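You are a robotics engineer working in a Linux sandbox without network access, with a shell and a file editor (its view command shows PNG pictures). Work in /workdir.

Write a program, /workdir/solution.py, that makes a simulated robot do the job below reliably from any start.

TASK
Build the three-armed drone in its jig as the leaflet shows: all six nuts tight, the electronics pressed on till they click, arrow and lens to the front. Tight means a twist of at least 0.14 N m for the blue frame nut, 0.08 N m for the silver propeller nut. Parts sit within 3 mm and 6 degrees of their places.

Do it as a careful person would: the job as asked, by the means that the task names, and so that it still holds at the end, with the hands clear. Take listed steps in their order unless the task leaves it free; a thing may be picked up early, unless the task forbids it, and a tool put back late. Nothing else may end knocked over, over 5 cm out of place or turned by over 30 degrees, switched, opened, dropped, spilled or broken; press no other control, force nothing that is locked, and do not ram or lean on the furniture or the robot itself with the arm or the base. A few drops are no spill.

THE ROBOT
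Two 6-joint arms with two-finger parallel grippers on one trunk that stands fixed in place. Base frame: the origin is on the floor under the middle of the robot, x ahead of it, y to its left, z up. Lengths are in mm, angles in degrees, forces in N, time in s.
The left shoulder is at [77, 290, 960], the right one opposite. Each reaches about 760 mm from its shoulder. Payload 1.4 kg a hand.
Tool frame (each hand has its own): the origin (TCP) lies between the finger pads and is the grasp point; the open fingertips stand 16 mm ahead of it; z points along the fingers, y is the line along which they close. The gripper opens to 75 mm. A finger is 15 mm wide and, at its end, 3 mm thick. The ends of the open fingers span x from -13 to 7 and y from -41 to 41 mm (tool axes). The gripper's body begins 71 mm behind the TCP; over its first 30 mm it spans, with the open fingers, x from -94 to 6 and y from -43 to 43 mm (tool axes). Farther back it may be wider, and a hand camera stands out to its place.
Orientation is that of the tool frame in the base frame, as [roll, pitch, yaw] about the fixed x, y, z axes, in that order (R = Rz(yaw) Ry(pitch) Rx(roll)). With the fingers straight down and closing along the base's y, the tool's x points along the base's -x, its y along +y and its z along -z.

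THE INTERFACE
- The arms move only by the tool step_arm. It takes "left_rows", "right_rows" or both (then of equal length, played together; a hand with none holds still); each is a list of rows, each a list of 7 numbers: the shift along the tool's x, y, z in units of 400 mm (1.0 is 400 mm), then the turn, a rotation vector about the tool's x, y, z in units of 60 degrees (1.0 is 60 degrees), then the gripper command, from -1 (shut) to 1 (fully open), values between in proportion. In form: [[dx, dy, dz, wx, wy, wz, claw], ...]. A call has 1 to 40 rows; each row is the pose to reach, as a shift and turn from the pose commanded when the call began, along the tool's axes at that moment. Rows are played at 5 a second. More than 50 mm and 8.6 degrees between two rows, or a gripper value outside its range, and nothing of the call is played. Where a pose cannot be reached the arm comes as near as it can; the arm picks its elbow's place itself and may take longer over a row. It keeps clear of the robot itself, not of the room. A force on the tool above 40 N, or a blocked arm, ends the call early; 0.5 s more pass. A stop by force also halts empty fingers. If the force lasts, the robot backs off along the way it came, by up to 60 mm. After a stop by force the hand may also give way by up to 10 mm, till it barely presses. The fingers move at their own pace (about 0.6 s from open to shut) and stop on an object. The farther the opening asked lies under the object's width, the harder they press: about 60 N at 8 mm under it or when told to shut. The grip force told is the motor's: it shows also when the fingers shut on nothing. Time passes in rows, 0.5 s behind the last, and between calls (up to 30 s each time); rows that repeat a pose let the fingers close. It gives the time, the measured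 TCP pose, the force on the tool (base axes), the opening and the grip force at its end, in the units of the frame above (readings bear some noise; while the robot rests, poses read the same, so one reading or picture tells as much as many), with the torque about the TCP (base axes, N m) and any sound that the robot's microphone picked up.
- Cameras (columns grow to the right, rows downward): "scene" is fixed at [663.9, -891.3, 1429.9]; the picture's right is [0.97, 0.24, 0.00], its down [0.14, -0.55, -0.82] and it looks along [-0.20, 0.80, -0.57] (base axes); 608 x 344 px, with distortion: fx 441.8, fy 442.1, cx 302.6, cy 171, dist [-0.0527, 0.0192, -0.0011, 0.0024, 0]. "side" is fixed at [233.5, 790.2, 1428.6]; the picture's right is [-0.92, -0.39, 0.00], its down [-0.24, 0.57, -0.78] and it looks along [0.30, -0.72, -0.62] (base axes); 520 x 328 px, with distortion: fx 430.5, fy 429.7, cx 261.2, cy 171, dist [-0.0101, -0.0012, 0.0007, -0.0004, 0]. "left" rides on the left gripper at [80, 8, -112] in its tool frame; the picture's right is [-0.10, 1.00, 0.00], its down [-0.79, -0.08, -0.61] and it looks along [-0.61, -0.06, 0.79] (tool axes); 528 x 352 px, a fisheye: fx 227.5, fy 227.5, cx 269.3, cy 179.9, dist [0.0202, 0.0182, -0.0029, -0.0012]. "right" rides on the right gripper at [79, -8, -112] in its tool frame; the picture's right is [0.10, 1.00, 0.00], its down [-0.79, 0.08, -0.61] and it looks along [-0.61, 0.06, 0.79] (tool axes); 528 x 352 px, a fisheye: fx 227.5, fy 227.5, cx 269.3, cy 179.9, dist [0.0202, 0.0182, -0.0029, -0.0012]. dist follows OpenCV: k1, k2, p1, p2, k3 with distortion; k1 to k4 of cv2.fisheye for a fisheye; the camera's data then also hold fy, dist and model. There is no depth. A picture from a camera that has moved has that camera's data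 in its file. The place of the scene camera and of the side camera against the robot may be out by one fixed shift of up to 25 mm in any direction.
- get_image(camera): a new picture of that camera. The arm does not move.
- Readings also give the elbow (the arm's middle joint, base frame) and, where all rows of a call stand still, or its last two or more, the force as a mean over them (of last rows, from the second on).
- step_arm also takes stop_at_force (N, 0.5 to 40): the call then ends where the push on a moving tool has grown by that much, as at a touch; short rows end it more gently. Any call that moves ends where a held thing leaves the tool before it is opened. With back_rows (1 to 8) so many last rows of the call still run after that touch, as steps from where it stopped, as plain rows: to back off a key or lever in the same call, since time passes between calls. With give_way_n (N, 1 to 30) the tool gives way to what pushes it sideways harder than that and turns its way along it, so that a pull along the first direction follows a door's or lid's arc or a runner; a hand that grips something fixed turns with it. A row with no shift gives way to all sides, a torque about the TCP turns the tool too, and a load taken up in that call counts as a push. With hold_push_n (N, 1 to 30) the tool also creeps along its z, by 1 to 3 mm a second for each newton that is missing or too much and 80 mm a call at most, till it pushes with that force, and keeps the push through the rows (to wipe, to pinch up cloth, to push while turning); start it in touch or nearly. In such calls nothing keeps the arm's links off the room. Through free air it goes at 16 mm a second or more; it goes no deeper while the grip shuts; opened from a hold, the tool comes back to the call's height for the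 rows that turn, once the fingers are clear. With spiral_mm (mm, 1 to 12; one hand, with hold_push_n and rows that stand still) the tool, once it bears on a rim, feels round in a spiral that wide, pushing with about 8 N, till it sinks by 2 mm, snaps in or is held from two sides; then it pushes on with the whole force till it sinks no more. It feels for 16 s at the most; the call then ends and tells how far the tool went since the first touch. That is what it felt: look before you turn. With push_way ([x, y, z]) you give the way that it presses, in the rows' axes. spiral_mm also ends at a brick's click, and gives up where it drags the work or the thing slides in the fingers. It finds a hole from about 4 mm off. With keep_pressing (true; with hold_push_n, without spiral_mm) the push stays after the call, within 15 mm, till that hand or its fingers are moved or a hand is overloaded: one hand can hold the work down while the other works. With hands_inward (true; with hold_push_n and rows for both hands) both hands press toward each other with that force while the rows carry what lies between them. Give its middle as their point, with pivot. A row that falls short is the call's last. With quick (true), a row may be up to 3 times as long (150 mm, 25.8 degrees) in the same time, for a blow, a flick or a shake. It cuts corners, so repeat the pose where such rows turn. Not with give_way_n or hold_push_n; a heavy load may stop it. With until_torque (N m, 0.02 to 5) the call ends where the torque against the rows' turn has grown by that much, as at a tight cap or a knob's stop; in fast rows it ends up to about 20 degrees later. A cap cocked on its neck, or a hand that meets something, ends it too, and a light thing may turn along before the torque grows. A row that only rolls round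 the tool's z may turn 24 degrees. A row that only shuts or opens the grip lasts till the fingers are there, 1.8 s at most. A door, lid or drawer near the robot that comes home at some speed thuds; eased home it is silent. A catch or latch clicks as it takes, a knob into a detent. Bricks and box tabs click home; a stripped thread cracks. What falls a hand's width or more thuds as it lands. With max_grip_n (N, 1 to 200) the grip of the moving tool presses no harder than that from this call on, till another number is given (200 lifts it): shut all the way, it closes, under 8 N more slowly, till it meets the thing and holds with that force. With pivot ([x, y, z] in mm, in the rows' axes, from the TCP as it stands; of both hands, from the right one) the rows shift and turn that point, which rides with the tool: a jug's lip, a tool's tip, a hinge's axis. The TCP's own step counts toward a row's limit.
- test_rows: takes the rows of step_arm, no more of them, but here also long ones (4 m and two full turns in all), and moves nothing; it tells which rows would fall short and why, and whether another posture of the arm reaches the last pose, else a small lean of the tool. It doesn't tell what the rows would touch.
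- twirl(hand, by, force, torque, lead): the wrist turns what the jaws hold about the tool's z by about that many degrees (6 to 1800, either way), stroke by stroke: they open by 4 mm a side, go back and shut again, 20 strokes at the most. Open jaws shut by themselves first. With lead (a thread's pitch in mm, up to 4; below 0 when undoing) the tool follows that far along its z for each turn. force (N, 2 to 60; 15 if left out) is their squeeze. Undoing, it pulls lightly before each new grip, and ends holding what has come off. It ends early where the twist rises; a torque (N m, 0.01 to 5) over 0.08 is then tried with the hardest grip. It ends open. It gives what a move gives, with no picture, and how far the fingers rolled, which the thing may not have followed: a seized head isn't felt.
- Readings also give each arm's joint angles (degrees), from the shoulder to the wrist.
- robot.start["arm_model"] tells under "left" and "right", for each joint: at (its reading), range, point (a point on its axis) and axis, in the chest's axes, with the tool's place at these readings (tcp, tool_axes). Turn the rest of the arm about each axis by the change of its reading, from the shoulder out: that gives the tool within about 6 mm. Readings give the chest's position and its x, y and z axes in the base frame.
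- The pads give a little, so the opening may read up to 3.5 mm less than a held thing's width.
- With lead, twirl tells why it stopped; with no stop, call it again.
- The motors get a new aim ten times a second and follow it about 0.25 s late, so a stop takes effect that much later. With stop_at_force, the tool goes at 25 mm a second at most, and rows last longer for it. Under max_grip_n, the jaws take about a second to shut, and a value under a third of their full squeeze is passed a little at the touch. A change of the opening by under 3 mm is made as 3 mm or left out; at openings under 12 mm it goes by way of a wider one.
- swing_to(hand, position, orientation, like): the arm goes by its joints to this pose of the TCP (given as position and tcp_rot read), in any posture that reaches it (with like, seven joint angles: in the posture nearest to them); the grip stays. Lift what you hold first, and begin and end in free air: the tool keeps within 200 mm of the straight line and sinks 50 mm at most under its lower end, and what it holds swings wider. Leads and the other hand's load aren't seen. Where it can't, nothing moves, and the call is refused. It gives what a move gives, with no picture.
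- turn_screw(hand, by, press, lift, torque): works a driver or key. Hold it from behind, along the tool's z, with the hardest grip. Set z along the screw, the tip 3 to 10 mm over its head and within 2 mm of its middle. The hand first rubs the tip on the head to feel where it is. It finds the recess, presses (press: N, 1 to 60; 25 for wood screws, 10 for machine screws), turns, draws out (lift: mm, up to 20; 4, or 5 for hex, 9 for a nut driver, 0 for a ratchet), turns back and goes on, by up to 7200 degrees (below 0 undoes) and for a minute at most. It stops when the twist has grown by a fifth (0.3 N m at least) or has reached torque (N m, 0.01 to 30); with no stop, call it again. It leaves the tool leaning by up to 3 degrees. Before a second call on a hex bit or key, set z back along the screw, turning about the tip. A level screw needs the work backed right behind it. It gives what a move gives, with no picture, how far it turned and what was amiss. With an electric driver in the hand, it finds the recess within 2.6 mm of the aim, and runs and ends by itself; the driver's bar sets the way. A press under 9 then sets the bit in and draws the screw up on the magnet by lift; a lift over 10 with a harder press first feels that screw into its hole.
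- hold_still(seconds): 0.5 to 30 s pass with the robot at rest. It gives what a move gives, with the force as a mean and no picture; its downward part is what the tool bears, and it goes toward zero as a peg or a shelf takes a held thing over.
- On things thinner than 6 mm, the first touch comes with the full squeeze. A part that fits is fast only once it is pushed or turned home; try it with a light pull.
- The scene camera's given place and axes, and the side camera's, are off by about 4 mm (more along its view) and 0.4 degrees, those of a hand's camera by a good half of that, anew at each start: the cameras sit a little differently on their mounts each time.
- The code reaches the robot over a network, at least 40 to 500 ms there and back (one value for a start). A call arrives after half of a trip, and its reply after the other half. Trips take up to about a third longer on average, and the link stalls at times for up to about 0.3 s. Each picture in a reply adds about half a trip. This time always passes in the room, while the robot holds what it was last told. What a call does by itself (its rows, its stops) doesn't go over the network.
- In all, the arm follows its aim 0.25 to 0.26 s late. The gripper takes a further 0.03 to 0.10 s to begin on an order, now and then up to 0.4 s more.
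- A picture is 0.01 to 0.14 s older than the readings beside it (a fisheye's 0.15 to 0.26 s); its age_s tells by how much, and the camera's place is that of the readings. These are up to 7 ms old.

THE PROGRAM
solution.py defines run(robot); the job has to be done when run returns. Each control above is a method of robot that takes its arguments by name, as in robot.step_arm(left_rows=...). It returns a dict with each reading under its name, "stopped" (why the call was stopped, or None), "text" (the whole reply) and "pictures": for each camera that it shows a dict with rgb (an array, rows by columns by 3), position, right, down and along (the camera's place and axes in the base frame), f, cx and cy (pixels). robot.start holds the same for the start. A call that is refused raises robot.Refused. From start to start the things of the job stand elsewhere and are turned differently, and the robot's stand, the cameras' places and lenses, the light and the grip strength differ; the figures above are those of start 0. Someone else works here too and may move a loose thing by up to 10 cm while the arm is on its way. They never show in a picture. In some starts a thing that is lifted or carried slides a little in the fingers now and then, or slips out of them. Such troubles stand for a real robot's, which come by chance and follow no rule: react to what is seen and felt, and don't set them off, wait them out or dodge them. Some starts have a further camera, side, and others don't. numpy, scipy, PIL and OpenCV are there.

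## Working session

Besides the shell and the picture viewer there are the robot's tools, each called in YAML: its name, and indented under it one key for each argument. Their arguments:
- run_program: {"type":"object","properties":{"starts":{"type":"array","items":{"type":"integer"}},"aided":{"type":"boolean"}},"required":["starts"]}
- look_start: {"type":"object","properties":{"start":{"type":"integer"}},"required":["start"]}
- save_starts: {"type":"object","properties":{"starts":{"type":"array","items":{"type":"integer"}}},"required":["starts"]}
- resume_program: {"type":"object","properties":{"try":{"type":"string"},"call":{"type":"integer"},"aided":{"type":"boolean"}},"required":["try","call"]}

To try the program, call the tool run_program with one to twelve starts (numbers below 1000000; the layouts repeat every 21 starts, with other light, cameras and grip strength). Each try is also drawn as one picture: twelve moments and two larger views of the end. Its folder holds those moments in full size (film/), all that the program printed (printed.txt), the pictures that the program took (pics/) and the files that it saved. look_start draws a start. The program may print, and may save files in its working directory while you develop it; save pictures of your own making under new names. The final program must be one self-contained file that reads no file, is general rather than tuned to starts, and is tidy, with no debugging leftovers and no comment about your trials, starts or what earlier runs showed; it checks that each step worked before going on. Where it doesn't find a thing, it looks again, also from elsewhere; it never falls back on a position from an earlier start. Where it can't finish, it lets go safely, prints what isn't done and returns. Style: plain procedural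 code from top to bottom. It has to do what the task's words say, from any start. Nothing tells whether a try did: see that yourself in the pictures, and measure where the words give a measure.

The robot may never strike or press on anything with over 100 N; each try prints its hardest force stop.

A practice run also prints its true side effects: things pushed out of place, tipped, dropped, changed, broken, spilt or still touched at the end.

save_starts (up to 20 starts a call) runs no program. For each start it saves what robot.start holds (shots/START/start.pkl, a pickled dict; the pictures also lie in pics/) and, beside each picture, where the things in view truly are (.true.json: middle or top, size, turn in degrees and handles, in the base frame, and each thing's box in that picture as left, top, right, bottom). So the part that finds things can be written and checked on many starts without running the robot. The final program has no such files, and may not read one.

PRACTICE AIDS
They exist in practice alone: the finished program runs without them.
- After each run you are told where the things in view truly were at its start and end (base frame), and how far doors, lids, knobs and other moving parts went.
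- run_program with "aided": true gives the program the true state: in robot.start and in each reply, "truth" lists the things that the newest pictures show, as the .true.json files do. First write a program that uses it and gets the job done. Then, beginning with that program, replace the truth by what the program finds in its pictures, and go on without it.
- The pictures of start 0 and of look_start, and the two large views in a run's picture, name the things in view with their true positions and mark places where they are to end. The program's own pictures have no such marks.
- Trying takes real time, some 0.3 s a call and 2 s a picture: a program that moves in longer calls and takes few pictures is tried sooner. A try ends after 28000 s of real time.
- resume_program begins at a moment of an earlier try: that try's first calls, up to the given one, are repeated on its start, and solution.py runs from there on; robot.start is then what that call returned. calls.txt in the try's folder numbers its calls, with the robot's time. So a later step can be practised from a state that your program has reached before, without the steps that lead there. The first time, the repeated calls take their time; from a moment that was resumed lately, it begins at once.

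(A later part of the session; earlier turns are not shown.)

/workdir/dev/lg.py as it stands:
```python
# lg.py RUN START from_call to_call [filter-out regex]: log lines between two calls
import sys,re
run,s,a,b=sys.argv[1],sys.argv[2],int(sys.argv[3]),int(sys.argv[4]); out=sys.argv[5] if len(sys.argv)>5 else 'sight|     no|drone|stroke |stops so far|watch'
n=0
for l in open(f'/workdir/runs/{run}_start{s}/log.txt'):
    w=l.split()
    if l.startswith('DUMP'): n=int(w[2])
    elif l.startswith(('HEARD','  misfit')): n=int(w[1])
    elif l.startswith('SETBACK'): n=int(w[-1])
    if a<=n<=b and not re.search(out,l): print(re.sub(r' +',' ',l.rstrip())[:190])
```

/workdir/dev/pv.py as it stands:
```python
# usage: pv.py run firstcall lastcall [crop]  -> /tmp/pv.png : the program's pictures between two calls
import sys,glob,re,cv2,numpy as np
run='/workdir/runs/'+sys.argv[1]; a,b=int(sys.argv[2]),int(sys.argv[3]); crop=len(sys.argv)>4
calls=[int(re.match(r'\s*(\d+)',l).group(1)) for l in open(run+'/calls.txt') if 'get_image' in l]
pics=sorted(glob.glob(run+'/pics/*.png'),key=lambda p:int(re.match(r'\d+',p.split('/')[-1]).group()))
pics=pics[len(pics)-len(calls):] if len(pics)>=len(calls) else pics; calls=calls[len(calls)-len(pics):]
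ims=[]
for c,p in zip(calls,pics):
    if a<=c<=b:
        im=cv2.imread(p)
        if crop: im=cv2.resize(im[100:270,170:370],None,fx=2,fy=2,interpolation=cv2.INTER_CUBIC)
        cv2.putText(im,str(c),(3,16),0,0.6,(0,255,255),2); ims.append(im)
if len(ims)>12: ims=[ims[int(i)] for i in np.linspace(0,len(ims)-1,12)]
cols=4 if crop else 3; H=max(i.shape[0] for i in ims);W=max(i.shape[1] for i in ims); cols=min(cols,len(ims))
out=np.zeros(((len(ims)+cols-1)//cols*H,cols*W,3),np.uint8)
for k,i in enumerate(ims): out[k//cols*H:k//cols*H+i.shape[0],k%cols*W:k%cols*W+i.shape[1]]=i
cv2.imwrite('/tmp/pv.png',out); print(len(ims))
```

```bash
cd /workdir; python dev/lg.py 046 12 1383 1430 '     no|drone|corner|stops so far: ...\]|held|depth' | cut -c1-200 | head -34; python dev/pv.py 046_start12 1383 1400
```

```text
DUMP seat18 1383 t 2695.2
PLAN propeller nut left 5.4 False (0, 75, 0, 7.5) [354.76 80.44]
 sight [0.74] [2083.] [-0.27 0.05 0.18 0.04 0.08 0.06]
take propeller nut left (0, 75, 0, 7.5) 0.58 [-0.88 -0.6 -0.07 -0.01 -0.06 0.09] [494.65 191.08 741.99]
 TRUTH silver propeller nut [ 15.41 171.4 7. ] [16.0, 16.0, 19.0] -151.61 {'tilt': 90, 'foot_top_z': [740.0, 760.0]}
 miss [ 1.59 -1.25 -0.8 ] 0.37 None 0.5
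 miss [-2.01 0.7 0.47] 0.18 0.62 0.5
SETBACK the propeller nut is not where it was 1390
 sight [0.78] [1980.] [-0.05 -0.09 -0.37 0.09 0. 0.03]
 found propeller nut, tipped by (0, 90, 0) 0.77 0.83 [500.2 191.07 742.01] 150.64 0.01
 sight [0.76] [1641.] [-0.71 -1.1 -0.57 0.1 -0. -0.18]
 sight [0.74] [852.] [ 0.52 0.3 -0.02 0.18 -0.17 0.1 ]
 found propeller nut 0.7 0.56 [506.45 187.94 742.03] 0.21 0.07
PLAN propeller nut left -4.22 True (0, 270, 52, 7.5) [621.58 18.15]
 sight [0.68] [1641.] [-0. -1.4 1.65 -0.04 -0.03 -0.05]
take propeller nut left (0, 270, 52, 7.5) 0.28 [0. 0. 0. 0. 0. 0.] [506.45 187.94 742.03]
 TRUTH silver propeller nut [ 22.44 166.44 7. ] [16.0, 16.0, 19.0] 57.39 {'tilt': 90, 'foot_top_z': [740.0, 760.0]}
SETBACK the propeller nut is not where it was 1400
 sight [0.76] [1972.] [ 0.31 0.67 -0.19 0.12 -0.09 0.03]
 found propeller nut 0.78 0.59 [504.96 187.75 742.06] -0.59 0.02
 sight [0.8] [1554.] [-0.48 -1.27 -0.53 -0.05 -0. -0.17]
 found propeller nut 0.78 0.61 [505.12 188.64 742.02] 0.06 0.07
PLAN propeller nut left -6.13 True (0, 270, 52, 7.5) [621.26 17.88]
 sight [0.66] [1622.] [ 0.41 -1.2 1.44 -0.07 0.07 -0.06]
take propeller nut left (0, 270, 52, 7.5) 0.4 [-0.16 -1.56 -0.13 0.01 -0.04 0.29] [504.96 187.08 741.89]
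 TRUTH silver propeller nut [ 22.44 166.44 7. ] [16.0, 16.0, 19.0] 57.39 {'tilt': 90, 'foot_top_z': [740.0, 760.0]}
SETBACK the propeller nut is not where it was 1408
 sight [0.77] [1963.] [ 0.5 1.09 -0.25 0.25 -0.05 0.04]
 found propeller nut 0.75 0.56 [505.57 187.99 742.04] -34.09 0.09
 sight [0.8] [1572.] [-0.43 -0.66 -0.43 0.09 -0.08 -0.06]
 sight [0.76] [857.] [ 0.52 0.83 0.01 0.25 -0.05 0.14]
 found propeller nut 0.75 0.53 [505.63 188.58 742.05] 0.37 0.01
PLAN propeller nut left -5.24 True (0, 270, 52, 7.5) [621.42 18.41]
 sight [0.66] [1642.] [ 0.25 -0.91 1.42 -0.17 0.07 -0.17]
8
```

View /tmp/pv.png

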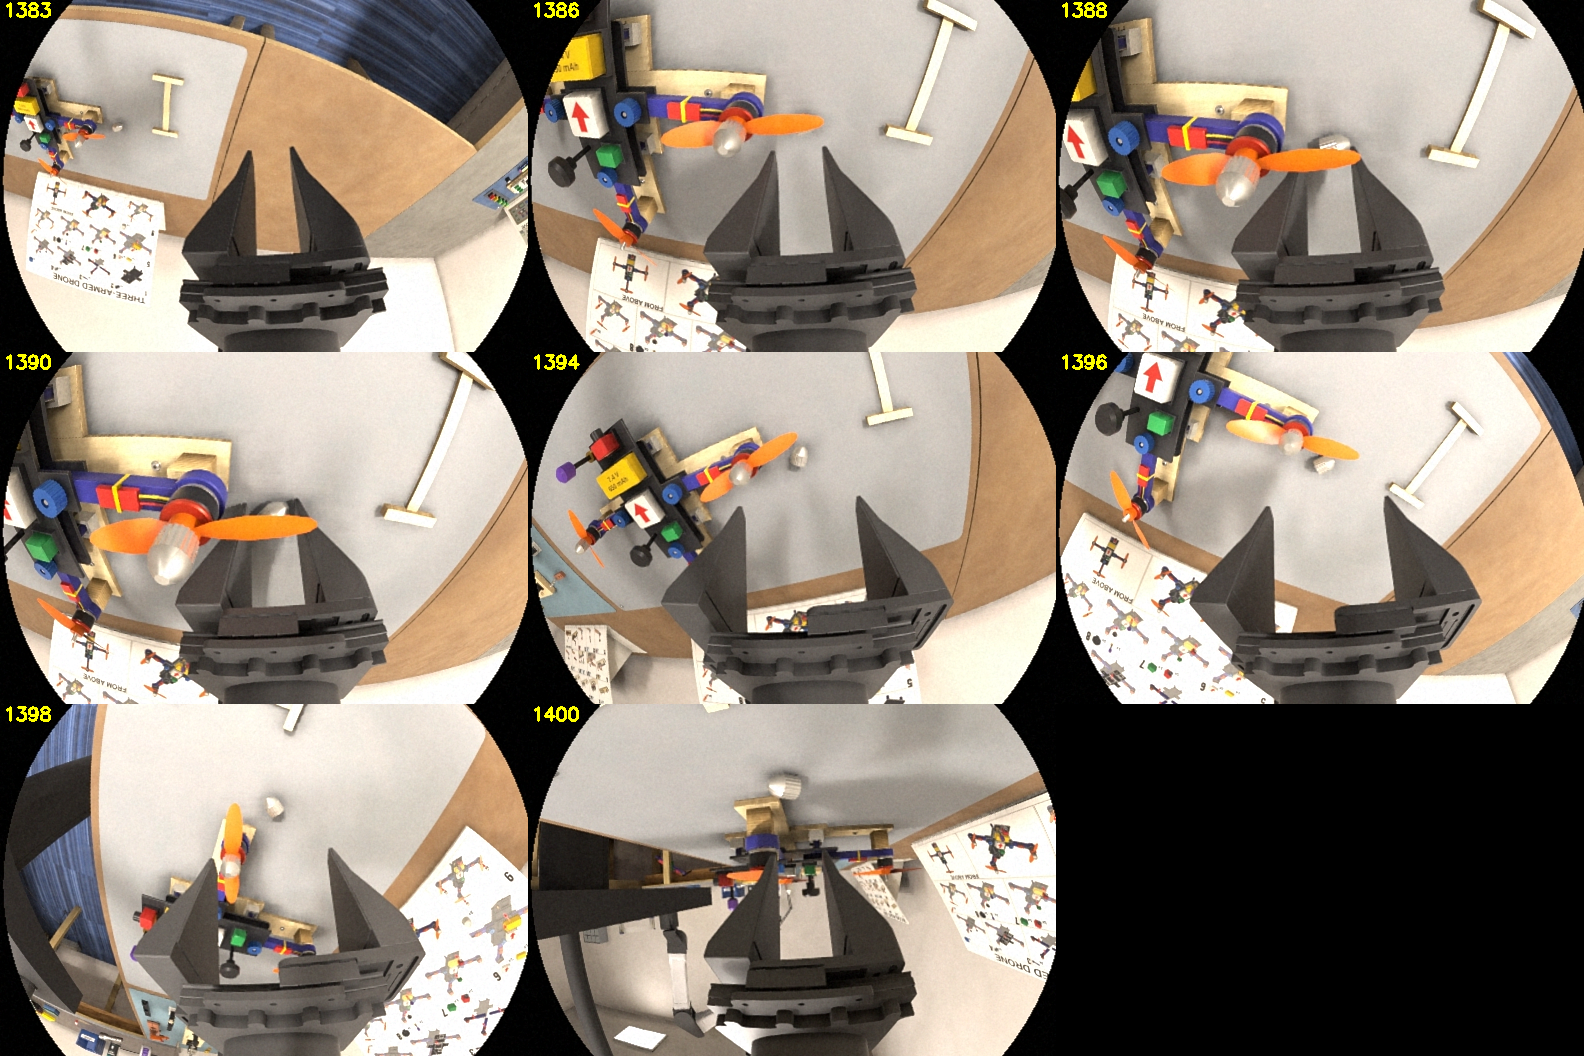

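```bash
cd /workdir; wc -l src/*; cat src/a_base.py; cat src/f_motion.py
```

```text
    57 src/a_base.py
    79 src/b_solids.py
   129 src/c_models.py
   238 src/d_vision.py
    71 src/e_kinematics.py
   248 src/f_motion.py
   182 src/g_finding.py
   444 src/h_planning.py
   402 src/i_handling.py
   123 src/j_survey.py
   260 src/k_build.py
  2233 total
import functools
import itertools

import cv2
import numpy as np
from scipy.linalg import block_diag
from scipy.spatial import KDTree
from scipy.spatial.transform import Rotation

# ---------------------------------------------------------------- poses (4 x 4 matrices; mm and degrees)

UP = np.array([0.0, 0.0, 1.0])


def pose(place=(0, 0, 0), turn=(0, 0, 0)):
    """A pose from a place and a rotation vector."""
    out = np.eye(4)
    out[:3, :3] = cv2.Rodrigues(np.radians(np.array(turn, float)))[0]
    out[:3, 3] = place
    return out


def inverse(a):
    out = np.eye(4)
    out[:3, :3] = a[:3, :3].T
    out[:3, 3] = -a[:3, :3].T @ a[:3, 3]
    return out


def carry(a, points):
    return np.asarray(points, float) @ a[:3, :3].T + a[:3, 3]


def turn_of(a):
    return Rotation.from_matrix(a[:3, :3]).as_rotvec(degrees=True)


def heading(a):
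    return np.degrees(np.arctan2(a[1, 0] - a[0, 1], a[0, 0] + a[1, 1]))


def lean(a):
    return np.degrees(np.arccos(np.clip(a[2, 2], -1, 1)))


def about(point, shift=(0, 0, 0), turn=(0, 0, 0)):
    """The motion that turns about a point and then shifts."""
    return pose(np.add(point, shift), turn) @ pose(-np.asarray(point, float))


def unit(v):
    return v / (np.linalg.norm(v, axis=-1, keepdims=True) + 1e-12)


def wrap(angle, period=360.0):
    return (angle + period / 2) % period - period / 2


# ---------------------------------------------------------------- moving and looking with a hand
# The readings differ from the true pose by six joint offsets, sag at three joints and a shift of the whole arm.
# One Kalman filter learns these for both arms, and the jig's x, y and heading, from pictures of the jig.

ERRORS = np.array([0, -0.35, 0.5, 0, 0, 0, 0.5, -0.4, 0.9, 0, 0, 1.5])
ERRORS_SPREAD = np.array([0.7, 0.5, 0.5, 2.2, 1.8, 2, 0.2, 0.2, 0.25, 15, 8, 4])
ERRORS_DRIFT = np.array([0.04, 0.04, 0.04, 0.08, 0.08, 0.08, 0.02, 0.02, 0.02, 0.15, 0.15, 0.15])
OWN = {"left": slice(3, 15), "right": slice(15, 27)}
PLAY = np.array([0.15, 0.12, 0.15, 0.25, 0.25, 0.3])
STIFFNESS = np.array([1400, 1400, 1400, 175, 175, 175])  # N mm per degree


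class Setback(Exception):
    """A step did not work; the text tells why."""


def gap(a, b):
    """Shift and turn from pose b to pose a."""
    return np.r_[a[:3, 3] - b[:3, 3], turn_of(a @ inverse(b))]


def raised(at, height):
    return pose([0, 0, height]) @ at


def take_readings(job, reply):
    heard = " ".join(line for line in reply.get("text", "").splitlines() if line.startswith("heard"))
    job["clicks"] += heard.count("snap") + heard.count("click") - heard.count("pop")
    for hand in HANDS:
        if hand + "_position" in reply:
            read = pose(reply[hand + "_position"])
            read[:3, :3] = Rotation.from_euler("xyz", reply[hand + "_tcp_rot"], degrees=True).as_matrix()
            job[hand].update(read=read, width=reply[hand + "_gripper_width"], force=np.array(reply[hand + "_ft_force"]),
                             torque=np.array(reply[hand + "_wrist_torque"]), joints=list(reply[hand + "_joint angles"]))


def joint_errors(q, errors):
    wrist = 0.5 * np.sin(np.radians(q[1] + q[2] + q[3]))
    elbow = 0.63 * np.sin(np.radians(q[1] + q[2] - BEND)) + wrist
    return errors[:6] + np.r_[0, errors[6:9] * [0.66 * np.sin(np.radians(q[1])) + elbow, elbow, 2 * wrist], 0, 0]


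def true_pose(job, hand, read=None, model=None):
    read, errors = job[hand]["read"] if read is None else read, (job["model"] if model is None else model)[OWN[hand]]
    q = joints_for(hand, read)[0]
    return pose(errors[9:]) @ tool_for(hand, q + joint_errors(q, errors)) @ inverse(tool_for(hand, q)) @ read


def wish(job, hand):
    """The true pose that the present command stands for."""
    return true_pose(job, hand, job[hand]["aim"])


def command_for(job, hand, at):
    """The command for a true pose; never quite at full stretch, where the arm strays from its readings."""
    errors = job["model"][OWN[hand]]
    at = pose(-errors[9:]) @ at
    q = read = joints_for(hand, pose(max(2.5 - joints_for(hand, at)[1], 0) * toward_shoulder(hand, at)) @ at)[0]
    for _ in range(2):
        read = q - joint_errors(read, errors)
    return tool_for(hand, read)


def line(a, b, step=40.0, turn=7.0):
    """Poses in a straight line from a (left out) to b."""
    way = gap(b, a)
    n = int(max(np.linalg.norm(way[:3]) / step, np.linalg.norm(way[3:]) / turn)) + 1
    return [about(a[:3, 3], way[:3] * k / n, way[3:] * k / n) @ a for k in range(1, n + 1)]


def move(job, hand, way, **options):
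    """Plays a way of true tool poses as rows; a number in it sets the opening. Tells whether all rows were played."""
    arm = job[hand]
    aims, longest = [(arm["aim"], arm["opening"])], 3 if options.get("quick") else 1
    for step in way:
        aim, opening = aims[-1]
        aims += [(at, opening) for at in line(aim, command_for(job, hand, step), 48 * longest, 8.3 * longest)
                 ] if np.ndim(step) else [(aim, step)]
    for first in range(1, len(aims), 40):
        steps = [(inverse(arm["aim"]) @ aim, opening) for aim, opening in aims[first:first + 40]]
        rows = [np.r_[at[:3, 3] / 400, turn_of(at) / 60, np.clip(opening / 37.5 - 1, -1, 1)].tolist() for at, opening in steps]
        reply = job["robot"].step_arm(**{hand + "_rows": rows}, **options)
        take_readings(job, reply)
        arm["aim"], arm["opening"] = aims[first + len(steps) - 1]
        short = bool(reply["stopped"]) or any("out of reach" in name for name in reply)
        if short:
            aim_at(job, hand, arm["read"])
        if reply["stopped"] and not aim_at(job, other(hand), job[other(hand)]["aim"]):
            job[other(hand)]["aim"] = job[other(hand)]["read"]
        if arm["held"] and arm["opening"] == 0 and ("left the tool" in reply["text"] or arm["width"] < 0.5 * arm["held"]["width"] - 1):
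            part, arm["held"] = arm["held"], None
            forget(job, part, true_pose(job, hand)[:3, 3])
            raise Setback(f"the {part['kind']} slipped out of the fingers")
        if short:
            return False
    return True


def aim_at(job, hand, at):
    """Sets a hand's command outright, since a stop leaves that of both hands unknown. Tells whether that was allowed."""
    job[hand]["aim"], turn = at, Rotation.from_matrix(at[:3, :3]).as_euler("xyz", degrees=True)
    try:
        take_readings(job, job["robot"].swing_to(hand=hand, position=at[:3, 3].tolist(), orientation=turn.tolist(), like=job[hand]["joints"]))
        return True
    except job["robot"].Refused:
        say("REFUSED", hand, __import__("sys").exc_info()[1])  #DBG
        return False


def forget(job, part, place):
    """Strikes a part from the list of known ones, and notes where to look for it first."""
    job["parts"] = [p for p in job["parts"] if p is not part]
    job["lost"].append(place)


def pushed(hand, at, point, force):
    """The pose to wish for so that a hand that is stopped at a pose pushes with a force (a vector) at a point."""
    q, tip = joints_for(hand, at)[0], pose(carry(inverse(at), point))
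    return tool_for(hand, q + force @ np.degrees(rates_of(lambda q: tool_for(hand, q) @ tip, q)[:3]) / STIFFNESS)


def slide_to(job, hand, at, step=40.0, rest=0, **options):
    return move(job, hand, line(wish(job, hand), at, step) + [at] * rest, **options)


def find_mount(job, hand, picture):
    """The camera's pose on its hand, corrected by where the picture shows the fingers."""
    view, fingers = balance(make_view(picture)), finger_shape(job[hand]["width"])
    view["at"] = inverse(job[hand]["read"]) @ view["at"]
    at, share = fit([view], fingers, slide(view, fingers, np.eye(4), 8), [2, 2, 3, 0.25, 0.25, 0.25], reaches=(4, 3, 2, 1.5),
                       pivot=view["at"][:3, 3], prior=np.eye(4), axes=view["at"][:3, :3])
    return inverse(at) @ view["at"] if share > 0.4 else view["at"]


def place_view(job, view, tool):
    arm = job[view["hand"]]
    view.update(tool=tool, at=tool @ arm["mount"], near=[(finger_shape(view["width"]), tool)])


def snap(job, hand, picture=None):
    """A picture of a hand's camera, placed by the readings."""
    if picture is None:
        reply = job["robot"].get_image(camera=hand)
        take_readings(job, reply)
        picture = reply["pictures"][hand]
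    view = make_view(picture)
    view.update(hand=hand, read=job[hand]["read"], width=job[hand]["width"], seen=None)
    place_view(job, view, true_pose(job, hand))
    return balance(view, job["jig"], bodies(job, near=view["tool"][:3, 3]) + carried(job, view))


def bodies(job, *left_out, near=None, radius=260):
    """Shapes and poses of the fixtures and of the parts that stand somewhere."""
    out = [(SHAPES[p["kind"]], p["at"]) for p in job["parts"] if p["state"] != "held"
           and not any(p is q for q in left_out) and (near is None or np.linalg.norm(p["at"][:3, 3] - near) < radius)]
    return out if job["jig"] is None else [(SHAPES["jig"], job["jig"]), (SHAPES["rest"], job["jig"])] + out


def carried(job, view):
    part = job[view["hand"]]["held"]
    return [(SHAPES[part["kind"]], view["tool"] @ part["grip"])] if part else []


def rates_of(function, x):
    base = function(x)
    return np.array([gap(function(x + 0.01 * d), base) / 0.01 for d in np.eye(len(x))]).T


def learn(job, mismatch, cov):
    """Updates the model so that a pair of poses that depend on it agrees, unless they are far too far apart."""
    rates = rates_of(lambda model: mismatch(model)[0], job["model"]) - rates_of(lambda model: mismatch(model)[1], job["model"])
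    error, weight = gap(*mismatch(job["model"])), np.linalg.inv(rates @ job["doubt"] @ rates.T + cov)
    if error @ weight @ error < 60:
        gain = job["doubt"] @ rates.T @ weight
        job.update(model=job["model"] - gain @ error, doubt=job["doubt"] - gain @ rates @ job["doubt"])
        LEARNT.update({hand: job["model"][OWN[hand]] for hand in HANDS})
    else: say("OUTLIER", error)  #DBG


def jig_pose(model):
    return pose([model[0], model[1], MAT_TOP + 1], [0, 0, model[2]])


def goal_of(seat):
    return seat["base"]["at"] @ pose(seat["place"], [0, 0, seat["yaw"]])


def offset(kind, at, goal):
    """Shift and turn from a part's pose to a goal; round parts and propellers may have any heading."""
    miss = gap(goal, at)
    if SYMMETRY.get(kind, 1) > 2 or kind == "propeller":
        miss[3:] = np.degrees(np.cross(at[:3, 2], goal[:3, 2]))
    return miss


def play_of(job, part):
    """The freedom of a part of the drone: its play on its seat, and not far from where it was seen last."""
    pivot, axes = part["at"][:3, 3], job["jig"][:3, :3]
    way, stay = freedom(pivot, part["play"], axes), freedom(pivot, [0.7, 0.7, 1, 1.5, 1.5, 1], axes)
    pull = way["stiff"] @ offset(part["kind"], part["at"], goal_of(part["seat"]))
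    return dict(way, stiff=way["stiff"] + stay["stiff"], usual=np.linalg.solve(way["stiff"] + stay["stiff"], pull))


def sight(job, views, wide=False):
    """Fits views and the drone's parts to the jig and to each other, and learns the arms' errors from that.

    Gives for each view the share of the jig's and the drone's edges that it shows where they should be.
    """
    drone, chains = [p for p in job["parts"] if p["state"] == "fitted"], {}
    for part in sorted(drone, key=lambda p: p["at"][2, 3]):
        chains[id(part)] = chains.get(id(part["seat"]["base"]), []) + [play_of(job, part)]
    things = [(SHAPES["jig"], job["jig"], [])] + [(SHAPES[p["kind"]], p["at"], chains[id(p)]) for p in drone]
    whole = merged([thing[:2] for thing in things])
    hidden = [(SHAPES[p["kind"]], p["at"]) for p in job["parts"] if p["state"] == "loose"] + carried(job, views[0])
    hidden, ways = hidden + views[0]["near"] * (len(views) > 1), []
    for view in views:
        way = freedom(view["tool"][:3, 3], [12, 12, 12, 5, 5, 5] if wide else [1.5, 1.5, 1.5, 0.7, 0.7, 0.7])
        turn = inverse(slide(view, whole, np.eye(4), *((36, hidden, (-5, -2.5, 0, 2.5, 5)) if wide else (8, hidden))))
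        ways.append(dict(way, x=np.r_[carry(turn, way["pivot"]) - way["pivot"], turn_of(turn)]))
    shares, counts = adjust([(view, [way]) for view, way in zip(views, ways)], things, hidden,
                            (8, 6, 4, 3, 2, 1.5) if wide else (5, 3, 2, 1.5), 0.2)
    share = np.sum(shares * counts, 1) / np.maximum(counts.sum(1), 100)
    say("    sight", share, counts.sum(1).round(), *[w["x"] for w in ways])  #DBG
    if share[0] > 0.45:
        for part in drone:
            part["at"] = motion(chains[id(part)]) @ part["at"]
        for view, way, good in zip(views, ways, share > 0.45):
            if good:
                place_view(job, view, motion([way]) @ view["tool"])
                anchor(job, view, way["cov"])
    return share


def anchor(job, view, cov):
    """Learns from the pose that a view was found to have against the jig."""
    hand, seen = view["hand"], inverse(job["jig"]) @ view["tool"]
    play = rates_of(lambda q: tool_for(hand, q), joints_for(hand, view["read"])[0]) * PLAY
    job["doubt"][OWN[hand], OWN[hand]] += np.diag(ERRORS_DRIFT ** 2)
    learn(job, lambda model: (jig_pose(model) @ seen, true_pose(job, hand, view["read"], model)),
          cov + play @ play.T + np.diag([0.2, 0.2, 0.2, 0.02, 0.02, 0.02]))
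    view["seen"] = seen


def observe(job, hand):
    view = snap(job, hand)
    sight(job, [view])
    return view
```

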